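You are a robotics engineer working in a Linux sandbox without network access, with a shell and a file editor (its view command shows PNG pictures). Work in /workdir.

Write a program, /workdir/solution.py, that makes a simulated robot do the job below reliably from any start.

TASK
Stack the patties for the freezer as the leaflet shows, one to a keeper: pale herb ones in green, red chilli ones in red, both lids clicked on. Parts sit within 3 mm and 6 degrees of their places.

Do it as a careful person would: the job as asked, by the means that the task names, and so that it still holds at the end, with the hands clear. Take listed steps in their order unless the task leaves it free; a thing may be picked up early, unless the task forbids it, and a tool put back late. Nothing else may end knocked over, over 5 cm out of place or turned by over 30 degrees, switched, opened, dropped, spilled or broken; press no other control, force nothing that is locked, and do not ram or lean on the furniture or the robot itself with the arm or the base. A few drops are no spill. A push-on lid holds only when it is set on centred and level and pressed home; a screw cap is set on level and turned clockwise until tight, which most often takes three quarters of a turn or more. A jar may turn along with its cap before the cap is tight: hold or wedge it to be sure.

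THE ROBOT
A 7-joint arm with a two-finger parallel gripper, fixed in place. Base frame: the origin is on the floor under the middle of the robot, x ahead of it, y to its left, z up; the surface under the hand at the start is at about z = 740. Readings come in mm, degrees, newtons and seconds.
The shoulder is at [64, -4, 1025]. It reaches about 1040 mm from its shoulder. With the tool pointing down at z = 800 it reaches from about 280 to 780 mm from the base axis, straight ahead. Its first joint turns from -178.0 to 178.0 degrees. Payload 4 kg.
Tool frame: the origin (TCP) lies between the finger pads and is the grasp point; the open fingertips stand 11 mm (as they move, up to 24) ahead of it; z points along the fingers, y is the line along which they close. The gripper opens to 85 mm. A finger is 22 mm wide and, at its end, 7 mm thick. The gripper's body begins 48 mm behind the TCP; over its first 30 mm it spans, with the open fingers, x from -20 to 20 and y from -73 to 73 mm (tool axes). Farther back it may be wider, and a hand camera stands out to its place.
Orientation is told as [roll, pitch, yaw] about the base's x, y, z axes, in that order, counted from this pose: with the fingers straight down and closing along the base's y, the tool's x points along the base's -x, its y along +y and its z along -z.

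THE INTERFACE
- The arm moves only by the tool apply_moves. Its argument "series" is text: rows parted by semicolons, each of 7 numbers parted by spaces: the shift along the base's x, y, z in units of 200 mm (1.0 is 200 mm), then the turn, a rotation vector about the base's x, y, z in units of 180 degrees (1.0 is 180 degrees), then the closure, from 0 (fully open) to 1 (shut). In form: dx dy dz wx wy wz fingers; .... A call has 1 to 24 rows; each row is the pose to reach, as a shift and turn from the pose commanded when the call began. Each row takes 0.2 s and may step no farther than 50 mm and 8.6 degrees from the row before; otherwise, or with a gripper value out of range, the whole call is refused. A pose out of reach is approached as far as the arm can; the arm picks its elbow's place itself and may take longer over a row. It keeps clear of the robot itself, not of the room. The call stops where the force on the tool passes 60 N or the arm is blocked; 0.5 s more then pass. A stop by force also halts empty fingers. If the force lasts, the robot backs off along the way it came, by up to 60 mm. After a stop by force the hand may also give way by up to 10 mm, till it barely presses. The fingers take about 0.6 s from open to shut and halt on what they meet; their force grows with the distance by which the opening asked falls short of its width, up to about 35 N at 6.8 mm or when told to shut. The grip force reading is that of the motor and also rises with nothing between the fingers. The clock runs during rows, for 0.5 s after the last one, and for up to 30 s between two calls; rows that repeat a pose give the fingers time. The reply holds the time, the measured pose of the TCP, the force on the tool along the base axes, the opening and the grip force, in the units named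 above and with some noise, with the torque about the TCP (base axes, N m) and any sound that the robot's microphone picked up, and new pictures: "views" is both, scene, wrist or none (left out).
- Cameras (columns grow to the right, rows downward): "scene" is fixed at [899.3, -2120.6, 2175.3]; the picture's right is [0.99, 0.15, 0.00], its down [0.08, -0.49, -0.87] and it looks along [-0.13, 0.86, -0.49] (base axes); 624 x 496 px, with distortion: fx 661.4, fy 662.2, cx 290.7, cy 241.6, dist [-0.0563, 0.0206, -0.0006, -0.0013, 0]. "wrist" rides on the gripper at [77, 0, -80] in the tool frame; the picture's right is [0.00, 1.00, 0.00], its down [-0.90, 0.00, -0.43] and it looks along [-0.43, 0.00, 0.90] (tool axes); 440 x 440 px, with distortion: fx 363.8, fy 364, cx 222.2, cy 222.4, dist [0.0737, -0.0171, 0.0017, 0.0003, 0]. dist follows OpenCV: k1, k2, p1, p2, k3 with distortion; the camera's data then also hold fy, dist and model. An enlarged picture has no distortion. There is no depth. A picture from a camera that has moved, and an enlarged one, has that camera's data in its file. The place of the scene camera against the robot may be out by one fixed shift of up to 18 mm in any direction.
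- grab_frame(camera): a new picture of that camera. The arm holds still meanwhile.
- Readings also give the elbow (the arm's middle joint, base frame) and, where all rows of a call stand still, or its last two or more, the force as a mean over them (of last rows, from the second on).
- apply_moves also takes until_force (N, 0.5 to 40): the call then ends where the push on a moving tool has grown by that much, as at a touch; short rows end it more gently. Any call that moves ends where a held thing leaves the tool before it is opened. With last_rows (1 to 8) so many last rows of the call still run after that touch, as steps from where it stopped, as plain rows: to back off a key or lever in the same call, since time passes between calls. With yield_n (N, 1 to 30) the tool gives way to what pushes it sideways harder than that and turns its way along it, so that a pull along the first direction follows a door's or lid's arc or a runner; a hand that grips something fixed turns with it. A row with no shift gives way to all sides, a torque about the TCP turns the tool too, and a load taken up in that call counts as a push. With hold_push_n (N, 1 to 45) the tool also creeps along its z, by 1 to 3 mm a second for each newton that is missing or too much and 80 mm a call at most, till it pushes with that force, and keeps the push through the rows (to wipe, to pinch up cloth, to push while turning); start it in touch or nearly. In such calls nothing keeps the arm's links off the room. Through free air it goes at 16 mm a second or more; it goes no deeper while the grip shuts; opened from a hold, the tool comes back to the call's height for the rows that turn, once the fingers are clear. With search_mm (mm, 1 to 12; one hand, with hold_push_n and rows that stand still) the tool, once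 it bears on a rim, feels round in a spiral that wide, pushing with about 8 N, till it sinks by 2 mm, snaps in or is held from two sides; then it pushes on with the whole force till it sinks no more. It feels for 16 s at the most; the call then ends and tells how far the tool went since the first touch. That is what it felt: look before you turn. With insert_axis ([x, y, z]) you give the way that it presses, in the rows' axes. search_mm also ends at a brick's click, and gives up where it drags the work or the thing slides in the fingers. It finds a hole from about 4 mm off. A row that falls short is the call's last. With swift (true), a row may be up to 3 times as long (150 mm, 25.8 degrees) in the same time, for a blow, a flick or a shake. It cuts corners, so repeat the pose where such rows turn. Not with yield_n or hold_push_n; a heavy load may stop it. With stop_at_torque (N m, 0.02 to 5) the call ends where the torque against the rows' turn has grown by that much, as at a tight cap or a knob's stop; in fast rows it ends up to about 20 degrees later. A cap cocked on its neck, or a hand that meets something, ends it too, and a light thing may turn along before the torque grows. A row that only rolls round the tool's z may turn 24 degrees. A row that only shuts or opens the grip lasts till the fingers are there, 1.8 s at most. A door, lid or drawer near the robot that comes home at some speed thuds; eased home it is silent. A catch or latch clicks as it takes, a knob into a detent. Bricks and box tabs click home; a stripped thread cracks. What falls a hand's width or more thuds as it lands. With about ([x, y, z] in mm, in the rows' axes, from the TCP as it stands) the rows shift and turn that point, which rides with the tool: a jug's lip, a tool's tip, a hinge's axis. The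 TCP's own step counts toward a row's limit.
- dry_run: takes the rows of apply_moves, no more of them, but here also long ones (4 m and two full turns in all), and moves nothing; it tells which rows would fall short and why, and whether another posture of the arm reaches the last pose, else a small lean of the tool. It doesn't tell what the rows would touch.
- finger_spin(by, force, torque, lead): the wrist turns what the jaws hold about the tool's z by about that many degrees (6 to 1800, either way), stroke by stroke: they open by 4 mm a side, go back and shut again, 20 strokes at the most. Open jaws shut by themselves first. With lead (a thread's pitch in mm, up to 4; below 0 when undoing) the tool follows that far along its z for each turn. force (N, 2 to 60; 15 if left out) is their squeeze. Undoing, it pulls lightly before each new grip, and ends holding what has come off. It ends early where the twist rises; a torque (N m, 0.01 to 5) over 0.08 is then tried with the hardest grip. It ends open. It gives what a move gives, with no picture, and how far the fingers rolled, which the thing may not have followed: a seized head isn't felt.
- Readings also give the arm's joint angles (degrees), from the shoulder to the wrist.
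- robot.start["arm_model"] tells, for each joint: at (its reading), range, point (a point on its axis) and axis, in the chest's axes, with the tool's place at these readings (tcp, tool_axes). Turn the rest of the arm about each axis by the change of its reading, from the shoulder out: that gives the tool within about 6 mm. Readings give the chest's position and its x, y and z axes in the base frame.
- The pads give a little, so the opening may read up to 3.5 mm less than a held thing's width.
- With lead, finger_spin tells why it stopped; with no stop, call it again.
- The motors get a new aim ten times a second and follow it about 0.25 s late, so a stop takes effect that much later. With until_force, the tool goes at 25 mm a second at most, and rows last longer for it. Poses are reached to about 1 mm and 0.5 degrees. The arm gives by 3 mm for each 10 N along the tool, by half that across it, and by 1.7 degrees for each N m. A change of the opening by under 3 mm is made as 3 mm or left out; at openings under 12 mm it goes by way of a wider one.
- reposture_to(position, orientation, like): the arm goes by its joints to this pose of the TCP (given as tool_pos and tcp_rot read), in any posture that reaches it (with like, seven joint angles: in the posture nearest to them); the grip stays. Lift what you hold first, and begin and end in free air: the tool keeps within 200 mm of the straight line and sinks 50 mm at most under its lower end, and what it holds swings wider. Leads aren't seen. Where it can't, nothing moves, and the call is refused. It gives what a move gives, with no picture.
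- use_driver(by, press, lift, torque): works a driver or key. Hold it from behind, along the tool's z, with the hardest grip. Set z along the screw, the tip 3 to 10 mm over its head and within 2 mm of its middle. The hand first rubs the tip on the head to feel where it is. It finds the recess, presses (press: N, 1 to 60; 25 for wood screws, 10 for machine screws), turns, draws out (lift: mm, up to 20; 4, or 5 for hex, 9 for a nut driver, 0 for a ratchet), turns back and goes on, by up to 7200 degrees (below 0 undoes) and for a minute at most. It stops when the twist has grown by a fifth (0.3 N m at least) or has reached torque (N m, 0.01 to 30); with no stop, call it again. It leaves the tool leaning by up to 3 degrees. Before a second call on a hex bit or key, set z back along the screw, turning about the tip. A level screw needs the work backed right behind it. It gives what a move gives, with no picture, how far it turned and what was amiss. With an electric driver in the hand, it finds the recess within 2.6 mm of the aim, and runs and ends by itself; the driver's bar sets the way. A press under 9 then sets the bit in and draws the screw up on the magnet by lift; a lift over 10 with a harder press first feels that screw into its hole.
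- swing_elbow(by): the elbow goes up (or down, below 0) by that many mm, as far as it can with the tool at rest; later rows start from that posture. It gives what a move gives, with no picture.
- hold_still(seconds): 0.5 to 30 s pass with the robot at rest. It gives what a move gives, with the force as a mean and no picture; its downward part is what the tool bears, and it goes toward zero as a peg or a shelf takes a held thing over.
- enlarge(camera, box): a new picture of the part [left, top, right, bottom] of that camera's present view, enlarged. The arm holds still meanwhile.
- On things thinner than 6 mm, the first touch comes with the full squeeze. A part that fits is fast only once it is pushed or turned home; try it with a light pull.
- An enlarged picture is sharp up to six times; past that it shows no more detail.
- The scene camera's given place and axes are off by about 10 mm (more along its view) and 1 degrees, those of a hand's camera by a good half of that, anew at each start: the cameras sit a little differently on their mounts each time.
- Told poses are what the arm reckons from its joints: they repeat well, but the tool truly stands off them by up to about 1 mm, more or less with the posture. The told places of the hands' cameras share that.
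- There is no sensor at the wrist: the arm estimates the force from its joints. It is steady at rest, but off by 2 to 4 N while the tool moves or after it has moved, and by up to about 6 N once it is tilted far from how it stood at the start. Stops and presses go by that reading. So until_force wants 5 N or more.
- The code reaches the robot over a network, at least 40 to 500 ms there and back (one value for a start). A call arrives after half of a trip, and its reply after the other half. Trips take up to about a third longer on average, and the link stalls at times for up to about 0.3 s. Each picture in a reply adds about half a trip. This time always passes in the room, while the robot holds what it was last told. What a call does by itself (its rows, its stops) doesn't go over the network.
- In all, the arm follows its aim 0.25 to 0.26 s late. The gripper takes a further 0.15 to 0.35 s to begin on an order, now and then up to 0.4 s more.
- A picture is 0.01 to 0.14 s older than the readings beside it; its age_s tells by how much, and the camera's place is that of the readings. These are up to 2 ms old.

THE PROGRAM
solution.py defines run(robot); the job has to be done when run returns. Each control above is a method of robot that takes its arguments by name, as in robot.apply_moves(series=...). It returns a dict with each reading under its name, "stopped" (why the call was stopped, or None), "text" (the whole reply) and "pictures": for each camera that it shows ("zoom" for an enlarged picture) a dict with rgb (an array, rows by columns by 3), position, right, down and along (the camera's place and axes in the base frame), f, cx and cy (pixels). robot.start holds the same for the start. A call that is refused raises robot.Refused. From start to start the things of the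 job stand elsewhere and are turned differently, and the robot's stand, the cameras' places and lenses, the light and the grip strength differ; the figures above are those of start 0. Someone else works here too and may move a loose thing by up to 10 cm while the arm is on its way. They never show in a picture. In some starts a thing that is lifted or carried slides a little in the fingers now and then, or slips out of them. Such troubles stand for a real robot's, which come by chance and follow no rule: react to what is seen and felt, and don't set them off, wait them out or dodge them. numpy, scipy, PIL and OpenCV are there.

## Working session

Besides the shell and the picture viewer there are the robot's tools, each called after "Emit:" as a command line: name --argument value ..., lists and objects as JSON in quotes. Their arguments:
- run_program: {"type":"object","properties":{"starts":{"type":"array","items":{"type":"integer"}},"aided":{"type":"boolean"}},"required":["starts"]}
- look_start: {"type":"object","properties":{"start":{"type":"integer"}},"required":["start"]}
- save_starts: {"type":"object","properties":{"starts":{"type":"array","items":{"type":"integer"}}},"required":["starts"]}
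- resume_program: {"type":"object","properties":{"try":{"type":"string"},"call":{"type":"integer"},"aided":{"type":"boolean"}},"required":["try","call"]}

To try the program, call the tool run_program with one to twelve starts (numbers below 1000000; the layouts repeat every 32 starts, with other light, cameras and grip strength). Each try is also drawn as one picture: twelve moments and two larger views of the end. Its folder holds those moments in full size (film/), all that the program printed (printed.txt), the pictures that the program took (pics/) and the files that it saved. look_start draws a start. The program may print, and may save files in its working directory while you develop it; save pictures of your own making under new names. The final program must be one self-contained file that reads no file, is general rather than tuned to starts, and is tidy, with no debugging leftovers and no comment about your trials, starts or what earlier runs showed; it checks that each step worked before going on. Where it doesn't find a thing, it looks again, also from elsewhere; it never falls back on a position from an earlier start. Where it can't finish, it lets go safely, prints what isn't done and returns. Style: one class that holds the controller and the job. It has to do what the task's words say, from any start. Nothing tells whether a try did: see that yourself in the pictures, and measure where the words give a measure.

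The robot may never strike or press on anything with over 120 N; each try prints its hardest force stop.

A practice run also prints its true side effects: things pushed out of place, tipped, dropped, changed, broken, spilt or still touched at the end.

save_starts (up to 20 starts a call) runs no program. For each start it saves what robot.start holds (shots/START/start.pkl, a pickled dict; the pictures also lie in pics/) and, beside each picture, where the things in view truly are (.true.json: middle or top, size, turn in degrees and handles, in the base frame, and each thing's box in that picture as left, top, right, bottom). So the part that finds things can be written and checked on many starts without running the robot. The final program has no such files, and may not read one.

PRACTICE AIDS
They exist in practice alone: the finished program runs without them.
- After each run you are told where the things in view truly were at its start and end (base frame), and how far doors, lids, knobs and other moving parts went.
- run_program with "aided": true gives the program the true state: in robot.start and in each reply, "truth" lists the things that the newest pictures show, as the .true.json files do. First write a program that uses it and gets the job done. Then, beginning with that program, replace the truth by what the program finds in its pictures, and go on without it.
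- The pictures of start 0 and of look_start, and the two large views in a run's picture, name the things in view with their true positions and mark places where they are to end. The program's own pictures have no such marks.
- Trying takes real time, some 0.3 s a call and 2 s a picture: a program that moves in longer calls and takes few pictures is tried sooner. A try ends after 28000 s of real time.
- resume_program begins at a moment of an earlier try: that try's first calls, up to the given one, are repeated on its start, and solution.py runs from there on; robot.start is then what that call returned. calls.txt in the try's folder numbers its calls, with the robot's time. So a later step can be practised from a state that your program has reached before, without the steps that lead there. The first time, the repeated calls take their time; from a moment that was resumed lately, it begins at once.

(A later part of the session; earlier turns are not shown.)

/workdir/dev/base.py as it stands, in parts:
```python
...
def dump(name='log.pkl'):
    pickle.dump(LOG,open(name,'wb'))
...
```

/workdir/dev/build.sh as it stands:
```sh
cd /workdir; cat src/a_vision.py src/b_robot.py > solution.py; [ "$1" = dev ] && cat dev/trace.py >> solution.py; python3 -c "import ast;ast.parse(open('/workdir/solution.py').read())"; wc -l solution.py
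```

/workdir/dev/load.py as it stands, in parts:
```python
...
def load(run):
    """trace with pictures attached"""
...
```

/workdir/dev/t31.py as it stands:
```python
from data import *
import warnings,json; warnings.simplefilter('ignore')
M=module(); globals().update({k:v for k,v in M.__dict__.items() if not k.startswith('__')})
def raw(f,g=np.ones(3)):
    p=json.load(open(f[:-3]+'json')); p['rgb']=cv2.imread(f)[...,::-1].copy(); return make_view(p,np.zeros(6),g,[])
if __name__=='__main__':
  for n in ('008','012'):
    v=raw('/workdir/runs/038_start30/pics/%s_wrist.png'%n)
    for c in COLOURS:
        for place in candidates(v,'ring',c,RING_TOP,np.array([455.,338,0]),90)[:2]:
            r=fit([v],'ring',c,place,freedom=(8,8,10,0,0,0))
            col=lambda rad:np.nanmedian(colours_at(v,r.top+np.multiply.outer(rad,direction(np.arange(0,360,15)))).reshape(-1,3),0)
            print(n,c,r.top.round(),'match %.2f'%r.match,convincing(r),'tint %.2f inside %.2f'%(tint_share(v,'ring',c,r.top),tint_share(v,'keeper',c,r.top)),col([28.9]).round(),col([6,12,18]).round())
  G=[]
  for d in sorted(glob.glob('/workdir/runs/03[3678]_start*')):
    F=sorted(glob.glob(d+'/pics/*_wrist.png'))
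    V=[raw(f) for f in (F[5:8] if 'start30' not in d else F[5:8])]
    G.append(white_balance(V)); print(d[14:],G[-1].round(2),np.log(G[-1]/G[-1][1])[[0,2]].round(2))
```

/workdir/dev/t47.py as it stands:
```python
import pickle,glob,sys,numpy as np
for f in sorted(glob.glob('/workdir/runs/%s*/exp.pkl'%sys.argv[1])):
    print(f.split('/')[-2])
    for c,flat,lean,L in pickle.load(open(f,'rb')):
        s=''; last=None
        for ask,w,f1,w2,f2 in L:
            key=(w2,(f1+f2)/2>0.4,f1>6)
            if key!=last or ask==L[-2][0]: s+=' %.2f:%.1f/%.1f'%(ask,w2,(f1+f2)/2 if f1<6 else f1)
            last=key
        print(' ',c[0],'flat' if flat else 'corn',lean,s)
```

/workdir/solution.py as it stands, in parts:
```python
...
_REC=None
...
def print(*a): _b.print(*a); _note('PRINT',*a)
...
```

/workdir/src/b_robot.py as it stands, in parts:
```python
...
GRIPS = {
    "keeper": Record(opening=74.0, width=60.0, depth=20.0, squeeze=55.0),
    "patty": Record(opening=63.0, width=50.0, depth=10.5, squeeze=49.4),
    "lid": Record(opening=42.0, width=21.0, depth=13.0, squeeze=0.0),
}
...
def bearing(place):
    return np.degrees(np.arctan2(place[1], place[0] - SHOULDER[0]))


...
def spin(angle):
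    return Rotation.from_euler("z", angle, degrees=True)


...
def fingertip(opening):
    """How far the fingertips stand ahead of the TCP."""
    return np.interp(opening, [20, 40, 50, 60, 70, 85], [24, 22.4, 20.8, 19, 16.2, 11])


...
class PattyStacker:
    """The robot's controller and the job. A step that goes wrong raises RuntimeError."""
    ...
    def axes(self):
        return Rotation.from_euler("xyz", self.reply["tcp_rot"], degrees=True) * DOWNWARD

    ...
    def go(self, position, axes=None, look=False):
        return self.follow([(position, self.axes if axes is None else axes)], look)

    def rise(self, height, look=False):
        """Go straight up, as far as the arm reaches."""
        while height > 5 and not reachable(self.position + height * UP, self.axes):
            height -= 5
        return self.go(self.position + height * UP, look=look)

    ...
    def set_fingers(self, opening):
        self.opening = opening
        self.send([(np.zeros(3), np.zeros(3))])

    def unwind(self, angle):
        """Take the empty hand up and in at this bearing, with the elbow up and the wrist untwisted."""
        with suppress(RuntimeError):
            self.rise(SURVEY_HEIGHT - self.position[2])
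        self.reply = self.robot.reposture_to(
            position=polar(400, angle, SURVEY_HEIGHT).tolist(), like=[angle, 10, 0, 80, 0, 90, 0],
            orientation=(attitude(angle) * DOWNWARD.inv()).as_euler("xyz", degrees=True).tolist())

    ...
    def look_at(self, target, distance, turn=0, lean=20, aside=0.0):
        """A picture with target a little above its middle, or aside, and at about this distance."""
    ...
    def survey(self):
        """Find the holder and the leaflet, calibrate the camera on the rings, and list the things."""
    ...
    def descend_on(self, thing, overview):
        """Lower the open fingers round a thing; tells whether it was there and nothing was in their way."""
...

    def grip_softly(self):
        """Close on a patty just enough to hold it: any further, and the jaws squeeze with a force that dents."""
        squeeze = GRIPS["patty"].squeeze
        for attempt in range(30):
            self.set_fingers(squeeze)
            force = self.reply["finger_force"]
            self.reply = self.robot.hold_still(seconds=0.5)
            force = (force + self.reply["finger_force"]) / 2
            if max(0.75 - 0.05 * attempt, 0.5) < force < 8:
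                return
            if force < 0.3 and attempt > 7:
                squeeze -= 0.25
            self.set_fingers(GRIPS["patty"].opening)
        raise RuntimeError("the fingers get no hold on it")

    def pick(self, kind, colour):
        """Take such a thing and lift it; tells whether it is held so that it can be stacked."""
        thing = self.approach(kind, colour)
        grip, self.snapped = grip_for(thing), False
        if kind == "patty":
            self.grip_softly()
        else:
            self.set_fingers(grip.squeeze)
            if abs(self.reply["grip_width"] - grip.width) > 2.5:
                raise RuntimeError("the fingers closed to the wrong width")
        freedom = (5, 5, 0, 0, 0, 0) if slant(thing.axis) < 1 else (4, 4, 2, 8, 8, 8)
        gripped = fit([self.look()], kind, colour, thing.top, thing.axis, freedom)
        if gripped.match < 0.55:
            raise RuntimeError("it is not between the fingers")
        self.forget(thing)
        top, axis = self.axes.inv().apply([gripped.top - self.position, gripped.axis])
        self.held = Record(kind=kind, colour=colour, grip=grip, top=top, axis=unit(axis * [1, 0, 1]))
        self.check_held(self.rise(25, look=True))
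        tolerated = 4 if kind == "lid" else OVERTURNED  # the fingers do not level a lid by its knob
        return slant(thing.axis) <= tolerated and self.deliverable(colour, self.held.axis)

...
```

```bash
cd /workdir/dev && python3 t47.py 048
```

```text
048_start5
  r corn 36  51.00:51.3/0.1 50.52:50.3/0.3 50.40:50.7/0.7 50.04:50.3/0.8 49.80:50.7/0.2 49.68:50.0/1.4 49.56:50.3/1.1 49.44:50.0/1.5 49.32:49.3/0.1 48.48:47.9/0.1 47.64:47.9/0.1 47.52:47.6/0.6
  r corn 0  51.00:51.3/0.0 50.64:50.7/0.6 50.28:50.7/0.2 50.16:50.3/0.6 49.92:50.7/0.4 49.80:50.0/1.4 49.68:50.3/0.9 49.56:50.0/1.4 49.44:50.3/1.1 49.32:50.0/1.5 49.20:50.0/19.6
  r flat 18  51.00:50.7/0.0 50.16:50.0/0.5 50.04:50.0/0.3 49.32:49.6/1.2 49.08:50.0/0.7 48.96:49.3/1.1 48.84:49.6/0.5 48.72:49.0/1.4 48.60:49.3/1.1 48.48:49.0/1.5 48.36:47.9/4.1 48.24:49.0/1.6 48.12:47.9/0.0 47.64:47.9/0.1
  g corn 0  51.00:51.3/0.0 50.28:50.3/0.6 50.04:50.7/0.2 49.92:50.3/1.2 49.68:50.3/0.2 49.56:50.0/1.4 49.44:50.3/1.0 49.32:50.0/1.8 49.20:49.3/19.7
  g corn 6  51.00:51.3/0.1 50.40:50.3/0.8 50.28:50.7/0.2 50.04:50.7/1.0 49.92:50.3/0.9 49.68:50.0/0.9 49.56:50.3/1.0 49.44:50.0/1.7 49.32:50.3/1.1 49.20:50.0/1.8 49.08:49.3/0.1 48.36:47.9/0.0 47.64:47.9/0.0
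  g flat 0  51.00:51.3/0.1 50.40:50.0/0.2 49.32:49.6/0.8 49.20:50.0/0.8 49.08:49.3/1.2 48.96:49.6/1.0 48.72:49.3/1.5 48.60:49.6/0.9 48.48:49.3/1.8 48.36:47.9/4.0 48.24:48.3/15.4
048_start67
  r corn 0  51.00:51.1/0.1 50.52:50.8/0.9 50.16:50.4/1.1 49.92:50.8/0.4 49.80:50.4/1.1 49.68:50.0/21.6
  r corn 0  51.00:51.1/0.1 50.40:50.4/0.5 50.28:50.8/0.3 50.04:50.4/1.5 49.80:50.8/0.6 49.68:50.4/1.4 49.44:50.0/1.7 49.32:49.7/0.0 48.96:48.8/0.6 48.84:49.1/0.8 48.60:49.1/0.1 48.48:48.8/0.9 48.24:49.1/0.5 48.12:48.4/1.6 48.00:48.8/1.2 47.88:48.4/1.7 47.76:48.8/1.1 47.64:48.4/2.0 47.52:48.1/0.1
  r flat 0  51.00:51.1/0.1 50.40:50.0/0.1 49.44:49.7/0.7 49.20:50.0/0.7 49.08:49.7/1.1 48.84:49.1/1.6 48.72:49.7/0.7 48.60:49.1/1.8 48.48:48.4/0.5 48.36:48.8/0.6 48.24:48.8/0.3 48.12:49.1/0.8 48.00:48.4/1.1 47.88:48.8/0.8 47.76:48.4/1.7 47.64:48.4/1.2 47.52:48.1/2.2
  g corn 0  51.00:51.1/0.1 50.28:50.4/1.4 50.16:50.8/0.4 50.04:50.8/0.1 49.92:50.4/1.4 49.56:50.0/0.1 49.44:49.7/0.5 49.32:49.7/0.1 49.20:49.7/0.7 49.08:49.7/0.1 48.72:48.8/0.9 48.60:49.1/0.7 48.36:48.8/1.1 48.24:49.1/0.3 48.12:48.8/1.4 47.88:48.4/2.1 47.76:48.1/22.9
  g corn 0  51.00:51.1/0.1 50.52:50.8/0.5 50.16:50.4/1.0 49.92:50.8/0.3 49.80:50.4/1.1 49.56:50.0/2.0 49.44:50.0/17.2
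  g flat 0  51.00:50.8/0.1 50.16:50.0/0.5 49.92:50.0/0.0 49.32:49.7/1.2 49.08:50.0/0.8 48.96:49.7/1.4 48.72:49.1/1.4 48.60:49.7/1.1 48.48:49.1/1.6 48.36:48.8/1.1 48.24:49.1/1.0 48.12:48.4/1.1 48.00:48.8/0.9 47.88:48.4/1.6 47.76:48.8/0.9 47.64:48.4/1.9 47.52:48.1/0.6
048_start72
  r corn 30  51.00:51.2/0.1 50.52:50.4/0.8 50.40:50.7/0.3 50.28:50.7/0.4 50.16:50.4/1.0 49.92:50.7/0.4 49.80:50.4/1.1 49.56:49.9/1.4 49.44:49.7/0.1 49.08:48.9/0.6 48.96:48.9/0.2 48.24:48.4/0.9 48.12:48.9/0.6 48.00:48.9/0.3 47.88:48.4/1.3 47.64:48.4/1.3 47.52:48.1/0.1
  r corn 30  51.00:51.2/0.0 50.40:50.4/0.7 50.28:50.7/0.2 50.04:50.4/1.2 49.80:50.7/0.3 49.68:50.4/1.5 49.44:49.9/1.1 49.32:49.7/0.2 48.96:48.9/0.3 48.84:49.1/0.4 48.36:48.4/0.7 48.24:48.9/0.3 48.12:48.9/0.8 48.00:48.4/1.3 47.88:48.9/0.8 47.76:48.4/1.6 47.64:48.1/0.1
  r flat 0  51.00:51.2/0.1 50.40:49.9/0.2 49.32:49.7/0.9 49.08:49.9/0.7 48.96:49.7/0.6 48.72:49.1/1.7 48.60:49.7/0.9 48.48:49.1/1.6 48.36:48.9/0.0 48.24:48.1/0.1 47.64:48.1/0.0
  g corn 0  51.00:50.7/0.0 50.16:50.4/1.1 50.04:50.7/0.6 49.92:50.7/0.3 49.80:50.4/1.3 49.44:49.7/0.1 48.96:49.1/0.3 48.36:48.4/1.0 48.24:48.9/0.8 48.00:48.4/1.3 47.88:48.9/0.7 47.76:48.4/1.4 47.64:48.1/21.1
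  g corn 0  51.00:51.2/0.1 50.52:50.4/0.8 50.40:50.7/0.4 50.16:50.7/0.0 50.04:50.4/1.2 49.92:50.7/0.8 49.80:50.4/1.1 49.56:49.9/1.2 49.44:49.9/0.1 49.20:49.1/0.6 48.96:49.1/0.2 48.48:48.9/0.9 48.24:49.1/0.5 48.12:48.9/1.2 47.88:48.4/1.5 47.76:48.4/0.1 47.64:47.6/0.5 47.52:48.1/0.5
  g flat 0  51.00:51.2/0.0 50.52:50.4/0.1 49.56:49.7/0.7 49.44:49.9/1.2 49.32:49.9/0.4 49.20:49.7/0.9 48.96:49.1/1.6 48.84:49.7/1.1 48.72:49.1/2.0 48.60:49.7/0.9 48.48:49.1/1.6 48.36:48.1/17.6
```

```bash
cd /workdir && python3 - <<'E'
p='src/b_robot.py'; s=open(p).read()
old=s[s.index('    def grip_softly(self):'):s.index('    def pick(self, kind, colour):')]
new='''    def grip_softly(self):
        """Close a little further at each go until a patty is just held: a millimetre under its width would dent it."""
        squeeze = GRIPS["patty"].squeeze
        for attempt in range(30):
            self.set_fingers(squeeze)
            force = self.reply["finger_force"]
            self.reply = self.robot.hold_still(seconds=0.5)
            force = (force + self.reply["finger_force"]) / 2
            if max(0.85 - 0.025 * attempt, 0.5) < force < 8:
                return
            overlap = 0.6 + 0.1 * (attempt % 3) + 0.01 * attempt  # varied, since the jaws stop in coarse steps
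            squeeze = max(squeeze - 0.2, self.reply["grip_width"] - overlap)
            self.set_fingers(GRIPS["patty"].opening)
        raise RuntimeError("the fingers get no hold on it")

'''
s=s.replace(old,new).replace('depth=10.5, squeeze=49.4','depth=10.5, squeeze=50.1')
open(p,'w').write(s)
E
cat > dev/exp_grip2.py <<'E'


# ---- experiment: the soft grip at many turns
def _work(self):
    self.survey(); out=[]; rng=np.random.default_rng(1)
    for n,patty in enumerate([t for t in self.things if t.kind=='patty']):
        try:
            self.opening=85.0; ov=self.look_at(patty.top,240)
            if not self.descend_on(patty,ov): continue
            for rep in range(7):
                n0=len(_REC.log); self.grip_softly()
                L=[(85*(1-float(kw['series'].split()[6])),r['grip_width'],r['finger_force'],_REC.log[i+1][2]['finger_force']) for i,(k,kw,r) in enumerate(_REC.log) if i>=n0 and k=='apply_moves' and float(kw['series'].split()[6])>0.35]
                out.append((n,L))
                self.set_fingers(63.0)
                rel=rng.uniform(2,9)*(1 if rep<3 else -1)
                tip=self.position+self.axes.apply([0,0,fingertip(50)])
                self.go(tip+spin(rel).apply(self.position-tip),spin(rel)*self.axes)
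            self.rise(60)
        except RuntimeError as e: _b.print(e); self.set_fingers(63.0); self.unwind(bearing(self.position))
    pickle.dump(out,open('exp.pkl','wb'))
PattyStacker.work=_work
E
cat > dev/t48.py <<'E'
import pickle,glob,sys,numpy as np,collections
N=[];F=[];O=[]
for f in sorted(glob.glob('/workdir/runs/%s*/exp.pkl'%sys.argv[1])):
    X=pickle.load(open(f,'rb')); print(f.split('/')[-2],len(X),collections.Counter((round(L[-1][0],1),L[-1][1]) for n,L in X).most_common())
    for n,L in X:
        N.append(len(L)); F.append((L[-1][2]+L[-1][3])/2); O.append(max(l[1]-l[0] for l in L))
        if len(L)>9 or O[-1]>0.92 or max(l[2] for l in L)>3: print('  ',n,' '.join('%.2f:%.1f/%.1f'%(l[0],l[1],(l[2]+l[3])/2) for l in L))
print('tries',np.bincount(N),'force',np.percentile(F,[0,10,50,90,100]).round(2),'overlap',np.percentile(O,[0,10,50,90,99,100]).round(2))
E
sh dev/build.sh dev && cat dev/exp_grip2.py >> solution.py
```

```text
1366 solution.py
```

Emit:
run_program --starts '[5,67,72,36]' --aided true

```text
start 5: the program ran to its end; ended at 777 s after 525 calls; force stops 0; side effects: none; picture: runs/049_start5/film.png
truly, at the start (base frame, mm): keeper holder middle [624.0, 305.0, 749.0], turned 135.0 degrees; green keeper middle [443.0, 341.0, 758.0], turned -142.0 degrees; herb patty middle [498.0, 525.0, 754.0], turned 131.0 degrees; green keeper middle [380.0, 277.0, 758.0], turned 53.0 degrees; herb patty middle [415.0, 634.0, 749.0], turned 29.0 degrees; green keeper middle [344.0, 374.0, 758.0], turned 114.0 degrees; herb patty middle [284.0, 561.0, 749.0], turned -143.0 degrees; chilli patty middle [797.0, 281.0, 749.0], turned 130.0 degrees; red keeper middle [909.0, -82.0, 758.0], turned -118.0 degrees; chilli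 patty middle [955.0, 26.0, 749.0], turned 58.0 degrees; red keeper middle [779.0, -43.0, 758.0], turned 143.0 degrees; chilli patty middle [710.0, 7.0, 749.0], turned 133.0 degrees; green lid middle [469.0, 216.0, 752.0], turned 112.0 degrees; red lid middle [567.0, 153.0, 752.0], turned -131.0 degrees; patty plate middle [508.0, 502.0, 747.0], turned 137.0 degrees
truly, at the end (base frame, mm): keeper holder middle [624.0, 305.0, 749.0], turned 135.0 degrees; green keeper middle [443.0, 341.0, 758.0], turned -142.0 degrees; herb patty middle [498.0, 526.0, 754.0], turned 131.0 degrees; green keeper middle [380.0, 277.0, 758.0], turned 53.0 degrees; herb patty middle [414.0, 634.0, 749.0], turned 29.0 degrees; green keeper middle [344.0, 374.0, 758.0], turned 114.0 degrees; herb patty middle [283.0, 562.0, 749.0], turned -144.0 degrees; red keeper middle [617.0, 78.0, 758.0], turned 159.0 degrees; chilli patty middle [797.0, 282.0, 749.0], turned 130.0 degrees; red keeper middle [909.0, -82.0, 758.0], turned -118.0 degrees; chilli patty middle [956.0, 27.0, 749.0], turned 58.0 degrees; red keeper middle [779.0, -43.0, 758.0], turned 143.0 degrees; chilli patty middle [710.0, 8.0, 749.0], turned 133.0 degrees; green lid middle [469.0, 216.0, 752.0], turned 112.0 degrees; patty plate middle [508.0, 502.0, 747.0], turned 137.0 degrees; leaflet middle [831.0, 544.0, 873.0], turned -32.0 degrees

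start 67: the program ran to its end; ended at 925 s after 538 calls; force stops 0; side effects: none; picture: runs/049_start67/film.png
truly, at the start (base frame, mm): keeper holder middle [493.0, -50.0, 749.0], turned -90.0 degrees; green keeper middle [375.0, 11.0, 758.0], turned 151.0 degrees; herb patty middle [342.0, 155.0, 749.0], turned 176.0 degrees; green keeper middle [602.0, 39.0, 758.0], turned 3.0 degrees; herb patty middle [568.0, 379.0, 749.0], turned 85.0 degrees; green keeper middle [342.0, 313.0, 758.0], turned 151.0 degrees; herb patty middle [656.0, 237.0, 749.0], turned -156.0 degrees; red keeper middle [358.0, -189.0, 758.0], turned -126.0 degrees; red keeper middle [329.0, -291.0, 758.0], turned 94.0 degrees; chilli patty middle [597.0, -46.0, 749.0], turned -16.0 degrees; red keeper middle [382.0, -376.0, 758.0], turned 101.0 degrees; chilli patty middle [396.0, -489.0, 749.0], turned -162.0 degrees; green lid middle [328.0, -81.0, 752.0], turned 98.0 degrees; red lid middle [613.0, -165.0, 752.0], turned 172.0 degrees; patty plate middle [530.0, 210.0, 747.0], turned 90.0 degrees; leaflet middle [798.0, -63.0, 873.0], turned -84.0 degrees
truly, at the end (base frame, mm): keeper holder middle [493.0, -50.0, 749.0], turned -90.0 degrees; green keeper middle [375.0, 11.0, 758.0], turned 151.0 degrees; herb patty middle [342.0, 155.0, 749.0], turned 176.0 degrees; green keeper middle [602.0, 39.0, 758.0], turned 3.0 degrees; herb patty middle [568.0, 378.0, 749.0], turned 85.0 degrees; green keeper middle [342.0, 313.0, 758.0], turned 151.0 degrees; herb patty middle [655.0, 237.0, 749.0], turned -156.0 degrees; red keeper middle [358.0, -189.0, 758.0], turned -126.0 degrees; red keeper middle [329.0, -291.0, 758.0], turned 94.0 degrees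; chilli patty middle [597.0, -46.0, 749.0], turned -16.0 degrees; chilli patty middle [396.0, -488.0, 749.0], turned -162.0 degrees; green lid middle [328.0, -81.0, 752.0], turned 98.0 degrees; red lid middle [613.0, -165.0, 752.0], turned 172.0 degrees; patty plate middle [530.0, 210.0, 747.0], turned 90.0 degrees; leaflet middle [798.0, -63.0, 873.0], turned -84.0 degrees

start 72: the program ran to its end; ended at 717 s after 509 calls; force stops 0; side effects: none; picture: runs/049_start72/film.png
truly, at the start (base frame, mm): keeper holder middle [593.0, 288.0, 749.0], turned -51.0 degrees; green keeper middle [378.0, 257.0, 758.0], turned 128.0 degrees; herb patty middle [391.0, 551.0, 754.0], turned 160.0 degrees; green keeper middle [328.0, 335.0, 758.0], turned -121.0 degrees; herb patty middle [548.0, 473.0, 749.0], turned -151.0 degrees; green keeper middle [203.0, 408.0, 758.0], turned -35.0 degrees; herb patty middle [257.0, 463.0, 749.0], turned 45.0 degrees; red keeper middle [627.0, 20.0, 758.0], turned 41.0 degrees; chilli patty middle [500.0, 76.0, 749.0], turned 168.0 degrees; red keeper middle [664.0, -111.0, 758.0], turned -42.0 degrees; chilli patty middle [919.0, 147.0, 749.0], turned 35.0 degrees; red keeper middle [715.0, -41.0, 758.0], turned 131.0 degrees; chilli patty middle [927.0, 38.0, 749.0], turned 99.0 degrees; green lid middle [475.0, 221.0, 752.0], turned 86.0 degrees; red lid middle [582.0, 131.0, 752.0], turned -133.0 degrees
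truly, at the end (base frame, mm): keeper holder middle [593.0, 288.0, 749.0], turned -51.0 degrees; green keeper middle [378.0, 257.0, 758.0], turned 128.0 degrees; herb patty middle [391.0, 551.0, 754.0], turned 161.0 degrees; green keeper middle [328.0, 335.0, 758.0], turned -121.0 degrees; green keeper middle [203.0, 408.0, 758.0], turned -35.0 degrees; herb patty middle [257.0, 463.0, 749.0], turned 45.0 degrees; red keeper middle [627.0, 20.0, 758.0], turned 41.0 degrees; red keeper middle [664.0, -111.0, 758.0], turned -42.0 degrees; chilli patty middle [919.0, 147.0, 749.0], turned 34.0 degrees; red keeper middle [715.0, -41.0, 758.0], turned 131.0 degrees; chilli patty middle [928.0, 38.0, 749.0], turned 99.0 degrees; patty plate middle [399.0, 526.0, 747.0], turned 140.0 degrees

start 36: the program ran to its end; ended at 816 s after 540 calls; force stops 0; side effects: none; picture: runs/049_start36/film.png
truly, at the start (base frame, mm): keeper holder middle [591.0, 236.0, 749.0], turned -37.0 degrees; green keeper middle [395.0, 257.0, 758.0], turned 134.0 degrees; herb patty middle [303.0, 534.0, 749.0], turned -57.0 degrees; green keeper middle [316.0, 320.0, 758.0], turned -107.0 degrees; herb patty middle [521.0, 500.0, 755.0], turned -82.0 degrees; green keeper middle [216.0, 484.0, 758.0], turned -65.0 degrees; herb patty middle [449.0, 410.0, 755.0], turned 46.0 degrees; red keeper middle [615.0, 49.0, 758.0], turned 135.0 degrees; chilli patty middle [775.0, 222.0, 749.0], turned 28.0 degrees; red keeper middle [675.0, -13.0, 758.0], turned -154.0 degrees; chilli patty middle [910.0, 162.0, 749.0], turned -172.0 degrees; red keeper middle [793.0, -120.0, 758.0], turned 114.0 degrees; chilli patty middle [635.0, 357.0, 749.0], turned -111.0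 degrees; green lid middle [465.0, 180.0, 752.0], turned -179.0 degrees; red lid middle [537.0, 95.0, 752.0], turned 26.0 degrees; patty plate middle [482.0, 458.0, 747.0], turned 137.0 degrees
truly, at the end (base frame, mm): keeper holder middle [591.0, 236.0, 749.0], turned -37.0 degrees; green keeper middle [395.0, 257.0, 758.0], turned 134.0 degrees; herb patty middle [302.0, 535.0, 749.0], turned -58.0 degrees; green keeper middle [316.0, 320.0, 758.0], turned -107.0 degrees; herb patty middle [520.0, 499.0, 754.0], turned -82.0 degrees; green keeper middle [216.0, 484.0, 758.0], turned -65.0 degrees; herb patty middle [449.0, 412.0, 755.0], turned 47.0 degrees; chilli patty middle [910.0, 163.0, 749.0], turned -171.0 degrees; red keeper middle [793.0, -120.0, 758.0], turned 114.0 degrees; chilli patty middle [635.0, 357.0, 749.0], turned -111.0 degrees; green lid middle [465.0, 180.0, 752.0], turned -179.0 degrees; patty plate middle [482.0, 458.0, 747.0], turned 137.0 degrees; leaflet middle [840.0, 452.0, 873.0], turned -42.0 degrees
```

```bash
cd /workdir/dev && python3 t48.py 049; cat ../runs/049*/printed.txt | head
```

```text
049_start36 42 [((50.1, 50.4), 13), ((49.7, 50.1), 4), ((50.0, 50.4), 4), ((49.9, 50.8), 3), ((49.8, 50.4), 3), ((49.3, 49.7), 2), ((49.9, 50.1), 2), ((49.5, 49.7), 2), ((49.6, 50.1), 2), ((50.1, 50.8), 2), ((49.4, 49.7), 2), ((49.6, 49.7), 1), ((50.1, 50.1), 1), ((50.0, 50.1), 1)]
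   4 50.10:50.1/0.1 49.90:50.1/0.0 49.70:50.1/0.1 49.50:50.1/0.0 49.47:50.1/0.0 49.36:49.7/0.7 49.16:50.1/0.5 49.44:50.1/0.4 49.33:49.7/0.9
049_start5 42 [((50.1, 50.3), 7), ((49.5, 49.6), 6), ((49.7, 50.0), 5), ((49.9, 50.0), 4), ((49.5, 50.0), 3), ((50.0, 50.0), 2), ((50.1, 50.0), 2), ((49.9, 50.7), 2), ((49.9, 50.3), 2), ((49.7, 49.6), 1), ((49.4, 50.0), 1), ((49.3, 49.6), 1), ((49.6, 50.3), 1), ((50.1, 50.7), 1), ((49.3, 50.0), 1), ((50.0, 50.3), 1), ((50.0, 50.7), 1), ((49.2, 49.6), 1)]
   1 50.10:50.3/0.8 49.90:50.3/0.4 49.70:50.7/0.4 49.88:50.7/0.3 50.07:50.3/1.0
049_start67 42 [((50.1, 50.4), 11), ((50.0, 50.4), 7), ((50.0, 50.0), 4), ((49.7, 50.0), 4), ((49.9, 50.0), 3), ((49.4, 49.7), 2), ((49.6, 49.7), 2), ((49.7, 49.7), 1), ((49.8, 50.4), 1), ((49.3, 50.0), 1), ((49.3, 50.4), 1), ((50.1, 50.8), 1), ((49.6, 50.0), 1), ((50.1, 50.0), 1), ((49.3, 49.7), 1), ((49.5, 49.7), 1)]
   1 50.10:50.4/0.8 49.90:50.8/0.4 50.09:50.8/0.1 49.98:50.8/0.1 50.17:50.8/0.1 50.06:50.8/0.1 49.95:50.8/0.0 50.14:50.8/0.0 50.03:50.8/0.0 49.92:50.0/1.1
   3 50.10:50.4/0.8 49.90:50.8/0.7 50.09:50.8/0.2 49.98:50.8/0.0 50.17:50.8/0.1 50.06:50.8/0.1 49.95:50.8/0.1 50.14:50.8/0.0 50.03:50.8/0.1 49.92:50.0/1.3
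   3 50.10:50.4/0.1 49.90:50.4/0.1 49.70:50.4/0.0 49.58:49.7/0.7 49.38:50.0/0.3 49.26:50.4/0.8
049_start72 42 [((49.9, 50.4), 8), ((50.1, 50.4), 7), ((49.7, 49.9), 6), ((50.0, 50.4), 6), ((49.9, 50.7), 2), ((49.3, 49.7), 2), ((49.6, 49.7), 2), ((48.9, 49.1), 1), ((49.6, 49.9), 1), ((49.8, 50.7), 1), ((50.1, 50.7), 1), ((49.1, 49.9), 1), ((50.1, 49.9), 1), ((49.2, 49.7), 1), ((50.0, 49.9), 1), ((49.9, 49.9), 1)]
   1 50.10:50.7/0.6 50.10:50.7/0.5 49.99:50.4/0.8 49.79:50.4/0.2 49.77:50.7/0.9
tries [ 0 33 16 38 50 11 14  3  0  1  2] force [0.75 0.85 1.   1.35 1.6 ] overlap [-0.2   0.3   0.63  0.9   0.96  1.14]
```

```bash
cd /workdir/runs && grep -h " pinch " 047_start248/notes.txt 047_start9/notes.txt | cut -c1-330 | head -24; cd ../dev; python3 t40.py 047; cat t41.py
```

```text
  81 t  222 pinch [442.5, 285.1, 768.0] -45 [('[-0.1, 0.4]', 85.1), ('[0.5, -0.2]', 85.1), ('[-0.3, 0.1]', 85.1), ('[-0.3, 0.2]', 85.1), ('[-0.2, 0.1]', 59.6), ('[-0.2, 0.1]', 85.1)] [2.0, 0.7, -0.3] [[444.0, 285.0, 770.0], [442.0, 285.0, 770.0]]
  90 t  237 pinch [442.5, 285.1, 768.0] 45 [('[0.2, 0.2]', 85.1), ('[0.1, 0.5]', 85.1), ('[-0.7, -0.4]', 85.1), ('[0.8, -0.1]', 85.1), ('[0.6, 0.2]', 59.6), ('[0.5, 0.1]', 85.1)] [0.8, 1.1, 0.1] [[444.0, 285.0, 770.0], [442.0, 285.0, 770.0]]
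 116 t  285 pinch [530.4, 351.4, 768.0] -45 [('[0.0, -0.0]', 85.1), ('[-0.1, -0.0]', 85.1), ('[-0.1, -0.0]', 85.1), ('[-0.2, -0.0]', 85.1), ('[0.0, -0.2]', 59.6), ('[0.0, -0.2]', 85.1)] [1.7, 1.9, 0.2] [[531.0, 351.0, 770.0], [532.0, 350.0, 770.0]]
 125 t  300 pinch [530.4, 351.4, 768.0] 45 [('[0.1, -0.4]', 85.1), ('[-0.7, -0.1]', 85.1), ('[0.3, 0.1]', 85.1), ('[0.3, 0.2]', 85.1), ('[0.2, 0.3]', 59.6), ('[0.2, 0.3]', 84.8)] [1.7, -0.3, 0.3] [[531.0, 351.0, 770.0], [533.0, 350.0, 770.0]]
 184 t  422 pinch [442.5, 285.1, 798.0] -45 [('[0.0, -0.3]', 85.1), ('[0.2, -0.1]', 85.1), ('[0.1, -0.1]', 85.1), ('[0.1, -0.1]', 85.1), ('[0.1, -0.1]', 59.1), ('[0.1, -0.1]', 85.1)] [2.3, -1.3, 1.5] [[443.0, 285.0, 770.0], [442.0, 285.0, 770.0], [443.0, 284.0, 800.0], [442.0, 285.0, 801.0]]
 193 t  438 pinch [442.5, 285.1, 798.0] 45 [('[0.2, 0.3]', 85.1), ('[-0.5, -0.7]', 85.1), ('[0.2, 0.5]', 85.1), ('[0.2, 0.5]', 85.1), ('[0.2, 0.5]', 59.1), ('[0.2, 0.5]', 85.1)] [2.0, 0.9, 0.4] [[444.0, 285.0, 770.0], [442.0, 285.0, 770.0], [443.0, 284.0, 800.0], [442.0, 285.0, 801.0]]
 219 t  486 pinch [530.4, 351.4, 798.0] -45 [('[-0.2, 0.1]', 85.1), ('[-0.3, 0.2]', 85.1), ('[0.5, -0.6]', 85.1), ('[-0.3, 0.1]', 85.1), ('[-0.3, 0.2]', 59.9), ('[-0.3, 0.2]', 85.1)] [1.6, 0.7, 0.6] [[531.0, 351.0, 770.0], [533.0, 351.0, 770.0], [532.0, 351.0, 800.0], [533.0, 350.0, 801.0]]
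 228 t  502 pinch [530.4, 351.4, 798.0] 45 [('[0.5, -0.1]', 85.1), ('[-0.4, 0.6]', 85.1), ('[0.0, -1.1]', 85.1), ('[-0.3, 0.6]', 85.1), ('[-0.2, 0.6]', 59.9), ('[-0.1, 0.6]', 85.1)] [1.4, -0.3, 0.9] [[531.0, 351.0, 770.0], [533.0, 351.0, 770.0], [531.0, 351.0, 800.0], [532.0, 350.0, 801.0]]
 294 t  639 pinch [442.5, 285.1, 828.0] -45 [('[0.1, -0.0]', 85.1), ('[-0.2, 0.1]', 85.1), ('[0.1, -0.0]', 85.1), ('[0.0, -0.1]', 85.1), ('[0.2, -0.2]', 59.1), ('[0.3, -0.2]', 85.1)] [1.7, -1.3, 0.1] [[444.0, 285.0, 770.0], [442.0, 285.0, 770.0], [442.0, 285.0, 800.0], [444.0, 284.0, 800.0], [444.0, 284.0, 830.0], [445.0, 285.0,
 303 t  654 pinch [442.5, 285.1, 828.0] 45 [('[0.0, 0.7]', 85.1), ('[0.0, -0.1]', 85.1), ('[0.0, -0.1]', 85.1), ('[0.1, -0.4]', 85.1), ('[0.1, -0.4]', 59.1), ('[0.1, -0.4]', 85.1)] [1.1, 0.4, 2.2] [[444.0, 285.0, 770.0], [442.0, 285.0, 770.0], [442.0, 285.0, 800.0], [443.0, 284.0, 800.0], [443.0, 285.0, 830.0], [444.0, 285.0, 83
 330 t  705 pinch [530.4, 351.4, 828.0] -45 [('[-0.1, 0.2]', 85.1), ('[0.2, 0.3]', 85.1), ('[0.1, 0.2]', 85.1), ('[-0.5, -0.5]', 85.1), ('[-0.5, -0.5]', 59.1), ('[-0.5, -0.5]', 85.1)] [1.1, -0.3, 1.9] [[531.0, 351.0, 770.0], [533.0, 351.0, 770.0], [531.0, 351.0, 800.0], [532.0, 350.0, 800.0], [531.0, 350.0, 830.0], [533.0, 350.0
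 339 t  720 pinch [530.4, 351.4, 828.0] 45 [('[-0.2, -0.1]', 85.1), ('[-0.2, -0.1]', 85.1), ('[-0.2, -0.1]', 85.1), ('[0.2, 0.3]', 85.1), ('[0.2, -0.0]', 59.1), ('[0.2, -0.0]', 85.1)] [0.8, 0.9, 0.3] [[531.0, 351.0, 770.0], [533.0, 351.0, 770.0], [531.0, 351.0, 800.0], [532.0, 350.0, 800.0], [531.0, 350.0, 830.0], [533.0, 350.0,
  80 t  192 pinch [423.3, 390.0, 768.0] -45 [('[-0.6, -0.2]', 84.7), ('[0.1, 0.4]', 84.7), ('[0.2, 0.3]', 84.7), ('[0.1, -1.1]', 84.7), ('[0.5, -0.2]', 59.3), ('[0.5, -0.2]', 85.1)] [0.1, 0.3, 0.4] [[424.0, 390.0, 770.0], [424.0, 390.0, 770.0]]
  89 t  206 pinch [423.3, 390.0, 768.0] 45 [('[-0.0, 0.2]', 85.1), ('[-0.0, 0.1]', 85.1), ('[-0.0, 0.2]', 85.1), ('[0.5, -0.2]', 85.1), ('[0.4, -0.1]', 59.3), ('[0.5, -0.1]', 85.1)] [-0.8, -1.0, -0.2] [[424.0, 390.0, 770.0], [424.0, 390.0, 770.0]]
 115 t  249 pinch [503.3, 314.6, 768.0] -45 [('[-0.1, 0.2]', 84.7), ('[-0.0, 0.1]', 84.7), ('[0.1, -0.3]', 84.7), ('[0.2, -0.1]', 84.7), ('[-0.1, 0.3]', 58.7), ('[-0.1, 0.3]', 85.1)] [-0.3, 0.2, -0.4] [[504.0, 315.0, 770.0], [505.0, 315.0, 770.0]]
 124 t  262 pinch [503.3, 314.6, 768.0] 45 [('[-0.2, -0.4]', 85.1), ('[-0.1, -0.2]', 85.1), ('[-0.0, -0.0]', 85.1), ('[0.4, 0.3]', 85.1), ('[0.3, 0.1]', 58.7), ('[0.3, -0.0]', 85.1)] [0.2, -0.4, 1.0] [[504.0, 315.0, 770.0], [505.0, 315.0, 770.0]]
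 182 t  365 pinch [423.3, 390.0, 798.0] -45 [('[-0.2, -0.6]', 85.1), ('[0.7, 0.6]', 85.1), ('[-0.0, 0.2]', 85.1), ('[-0.1, -0.1]', 85.1), ('[-0.1, -0.1]', 58.7), ('[-0.1, -0.1]', 85.1)] [0.2, 0.6, -0.6] [[424.0, 390.0, 770.0], [424.0, 390.0, 770.0], [424.0, 390.0, 800.0], [425.0, 391.0, 801.0]]
 191 t  379 pinch [423.3, 390.0, 798.0] 45 [('[-0.0, -0.4]', 85.1), ('[-0.0, -0.5]', 85.1), ('[0.6, 0.6]', 85.1), ('[-0.2, -0.5]', 85.1), ('[-0.2, -0.5]', 58.7), ('[-0.2, -0.5]', 85.1)] [-0.9, -1.0, 2.3] [[424.0, 390.0, 770.0], [424.0, 390.0, 770.0], [423.0, 390.0, 800.0], [424.0, 391.0, 801.0]]
 218 t  424 pinch [503.3, 314.6, 798.0] -45 [('[-0.1, 0.2]', 85.1), ('[-0.0, -0.0]', 85.1), ('[-0.0, -0.0]', 85.1), ('[0.3, -0.3]', 85.1), ('[0.4, -0.2]', 58.7), ('[0.5, -0.2]', 85.1)] [-0.5, 0.5, 2.1] [[504.0, 315.0, 770.0], [505.0, 315.0, 770.0], [504.0, 314.0, 800.0], [503.0, 314.0, 801.0]]
 227 t  438 pinch [503.3, 314.6, 798.0] 45 [('[-0.3, -0.5]', 85.1), ('[0.2, 0.5]', 85.1), ('[0.3, -1.2]', 85.1), ('[-0.2, 0.2]', 85.1), ('[-0.3, 0.2]', 58.7), ('[-0.3, 0.2]', 85.1)] [-0.7, -1.0, 0.1] [[504.0, 315.0, 770.0], [505.0, 315.0, 770.0], [503.0, 315.0, 800.0], [502.0, 314.0, 801.0]]
 290 t  558 pinch [423.3, 390.0, 828.0] -45 [('[-0.0, -0.3]', 85.1), ('[0.1, 0.2]', 85.1), ('[0.1, 0.3]', 85.1), ('[0.1, 0.3]', 85.1), ('[0.2, 0.2]', 58.7), ('[0.2, 0.2]', 85.1)] [0.6, -1.4, -0.3] [[424.0, 390.0, 770.0], [424.0, 390.0, 770.0], [424.0, 391.0, 800.0], [423.0, 390.0, 800.0], [423.0, 390.0, 830.0], [424.0, 391.0, 83
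 299 t  573 pinch [423.3, 390.0, 828.0] 45 [('[-0.2, 0.4]', 85.1), ('[-0.0, 0.8]', 85.1), ('[0.2, -0.3]', 85.1), ('[0.2, -0.3]', 85.1), ('[0.2, -0.4]', 58.7), ('[-0.2, -0.4]', 85.1)] [0.1, -0.2, 2.1] [[424.0, 390.0, 770.0], [424.0, 390.0, 770.0], [425.0, 391.0, 800.0], [423.0, 390.0, 800.0], [424.0, 390.0, 830.0], [424.0, 391.0,
 353 t  648 pinch [503.3, 314.6, 828.0] -45 [('[-0.2, -0.1]', 85.1), ('[-0.2, -0.0]', 85.1), ('[-0.2, 0.1]', 85.1), ('[-0.4, -0.1]', 85.1), ('[0.1, 0.4]', 59.7), ('[0.1, 0.4]', 84.7)] [0.7, -0.2, 0.6] [[504.0, 315.0, 770.0], [505.0, 315.0, 770.0], [504.0, 315.0, 800.0], [503.0, 315.0, 800.0], [504.0, 315.0, 830.0], [504.0, 315.0
 362 t  662 pinch [503.3, 314.6, 828.0] 45 [('[0.7, -0.1]', 84.7), ('[0.2, 0.2]', 84.7), ('[0.3, 0.2]', 84.7), ('[-0.5, -0.5]', 84.7), ('[-0.6, -0.5]', 59.7), ('[-0.6, -0.5]', 84.7)] [-0.1, -1.3, 0.2] [[504.0, 315.0, 770.0], [505.0, 315.0, 770.0], [504.0, 315.0, 800.0], [502.0, 315.0, 800.0], [503.0, 315.0, 830.0], [503.0, 315.0
8
keeper-ring mean [[0.6, -0.45], [0.69, -0.08], [0.44, -0.2]] sd [[0.37, 0.51], [0.52, 0.98], [0.65, 1.01]] 
    dist 50/90/100 [[0.9, 1.1, 1.1], [1.2, 1.7, 1.7], [1.8, 1.8, 1.8]] share>3 [0. 0. 0.]
keeper step mean [[0.09, 0.38], [-0.25, -0.12]] sd [[0.42, 0.65], [0.34, 0.43]] 
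    dist 50/90/100 [[1.0, 0.0], [1.1, 1.0], [1.4, 1.0]] share>3 [0. 0.]
patty-ring mean [[0.75, -0.25], [0.56, -0.32], [0.77, -0.44]] sd [[0.81, 1.28], [0.83, 1.17], [0.85, 1.35]] 
    dist 50/90/100 [[1.1, 1.0, 1.0], [2.8, 2.3, 2.8], [2.9, 3.1, 3.8]] share>3 [0.   0.12 0.12]
patty-keeper mean [[0.16, 0.2], [-0.14, -0.25], [0.33, -0.24]] sd [[0.99, 1.3], [0.74, 0.93], [0.64, 0.9]] 
    dist 50/90/100 [[1.0, 1.2, 1.0], [2.3, 1.4, 1.7], [3.2, 1.4, 2.2]] share>3 [0.12 0.   0.  ]
patty tilt max [0 0 0] z [770. 800. 831.] [770. 800. 831.] holder moved [0. 1. 0.]
"""offsets (tool x', y') just before and after each release"""
from t31 import *
from t40 import ends
out=[]
for f in sorted(glob.glob('/workdir/runs/*/trace.pkl')):
    run=f.split('/')[-2]
    if not any(run.startswith(a) for a in sys.argv[1:]): continue
    last,_,log=ends(f)
    if 'h' not in last: continue
    h=last['h']; a=np.radians(h['yaw']); u=np.array([np.cos(a),np.sin(a),0]); w=np.cross(UP,u)
    rings={c:np.array(h['centre'])+55*s*u+8*w for c,s in(('green',-1),('red',1))}
    for i,(k,kw,r) in enumerate(log[:-3]):
        H=r.get('held')
        if not H or H['kind']=='lid' or not r.get('truth'): continue
        if log[i+1][2]['grip_width']<r['grip_width']+6 or not log[i+2][2].get('truth'): continue
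        P=np.array(r['tool_pos']); A=Rotation.from_euler('xyz',r['tcp_rot'],degrees=True)*DOWNWARD
        c=P+A.apply(H['top']-H['axis']*SHAPES[H['kind']].height/2); rim=H['stacks'][H['colour']]
        if apart(c,rim)>8: continue
        def near(T,n,c):
            T=[t for t in T if t['name']==n]; return min(T,key=lambda t:np.linalg.norm(np.subtract(t['centre'],c))) if T else None
        n=name(H['kind'],H['colour']); b=near(r['truth'],n,c); e=near(log[i+2][2]['truth'],n,c-(15*UP if H['kind']=='patty' else 0))
        under=near(r['truth'],name('keeper',H['colour']),rim-18*UP)
        under=rings[H['colour']] if rim[2]<760 else np.array(under['centre'],float)
        y=A.apply([0,1,0]); F=np.array([np.cross(y,UP),y]).T  # x': toward the robot or away, y': closing line
        lean=np.degrees(np.arccos(-A.apply(UP)[2]))
        out.append(dict(run=run,i=i,kind=H['kind'],colour=H['colour'],level=int(round((rim[2]-758)/30)),lean=lean,
           est=(c-under)@F,pre=(b['centre']-under)@F,post=(e['centre']-under)@F,rim=(rim-under)@F,drop=b['centre'][2]-e['centre'][2],tilt=b['tilt'],tilt2=e['tilt'],ring=(rings[H['colour']]-under)@F,force=r['contact_force'],
           rad=unit((rim-SHOULDER)*[1,1,0])@F,w=r['grip_width'],ff=r['finger_force']))
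pickle.dump(out,open('/tmp/t41.pkl','wb'))
for kind in('keeper','patty'):
  for lv in range(4):
    X=[o for o in out if o['kind']==kind and o['level']==lv]
    if not X: continue
    g=lambda k:np.array([o[k] for o in X]); ms=lambda a:'%s±%s'%(a.mean(0).round(2),a.std(0).round(2))
    print(kind,lv,len(X),'rad',g('rad').mean(0).round(2),'rim err',ms(g('rim')),'est-rim',ms(g('est')-g('rim')),'pre-est',ms(g('pre')-g('est')),'\n      pre',ms(g('pre')),'post',ms(g('post')),'post-pre',ms(g('post')-g('pre')),'drop',ms(g('drop')),'tilt',ms(g('tilt')))
```

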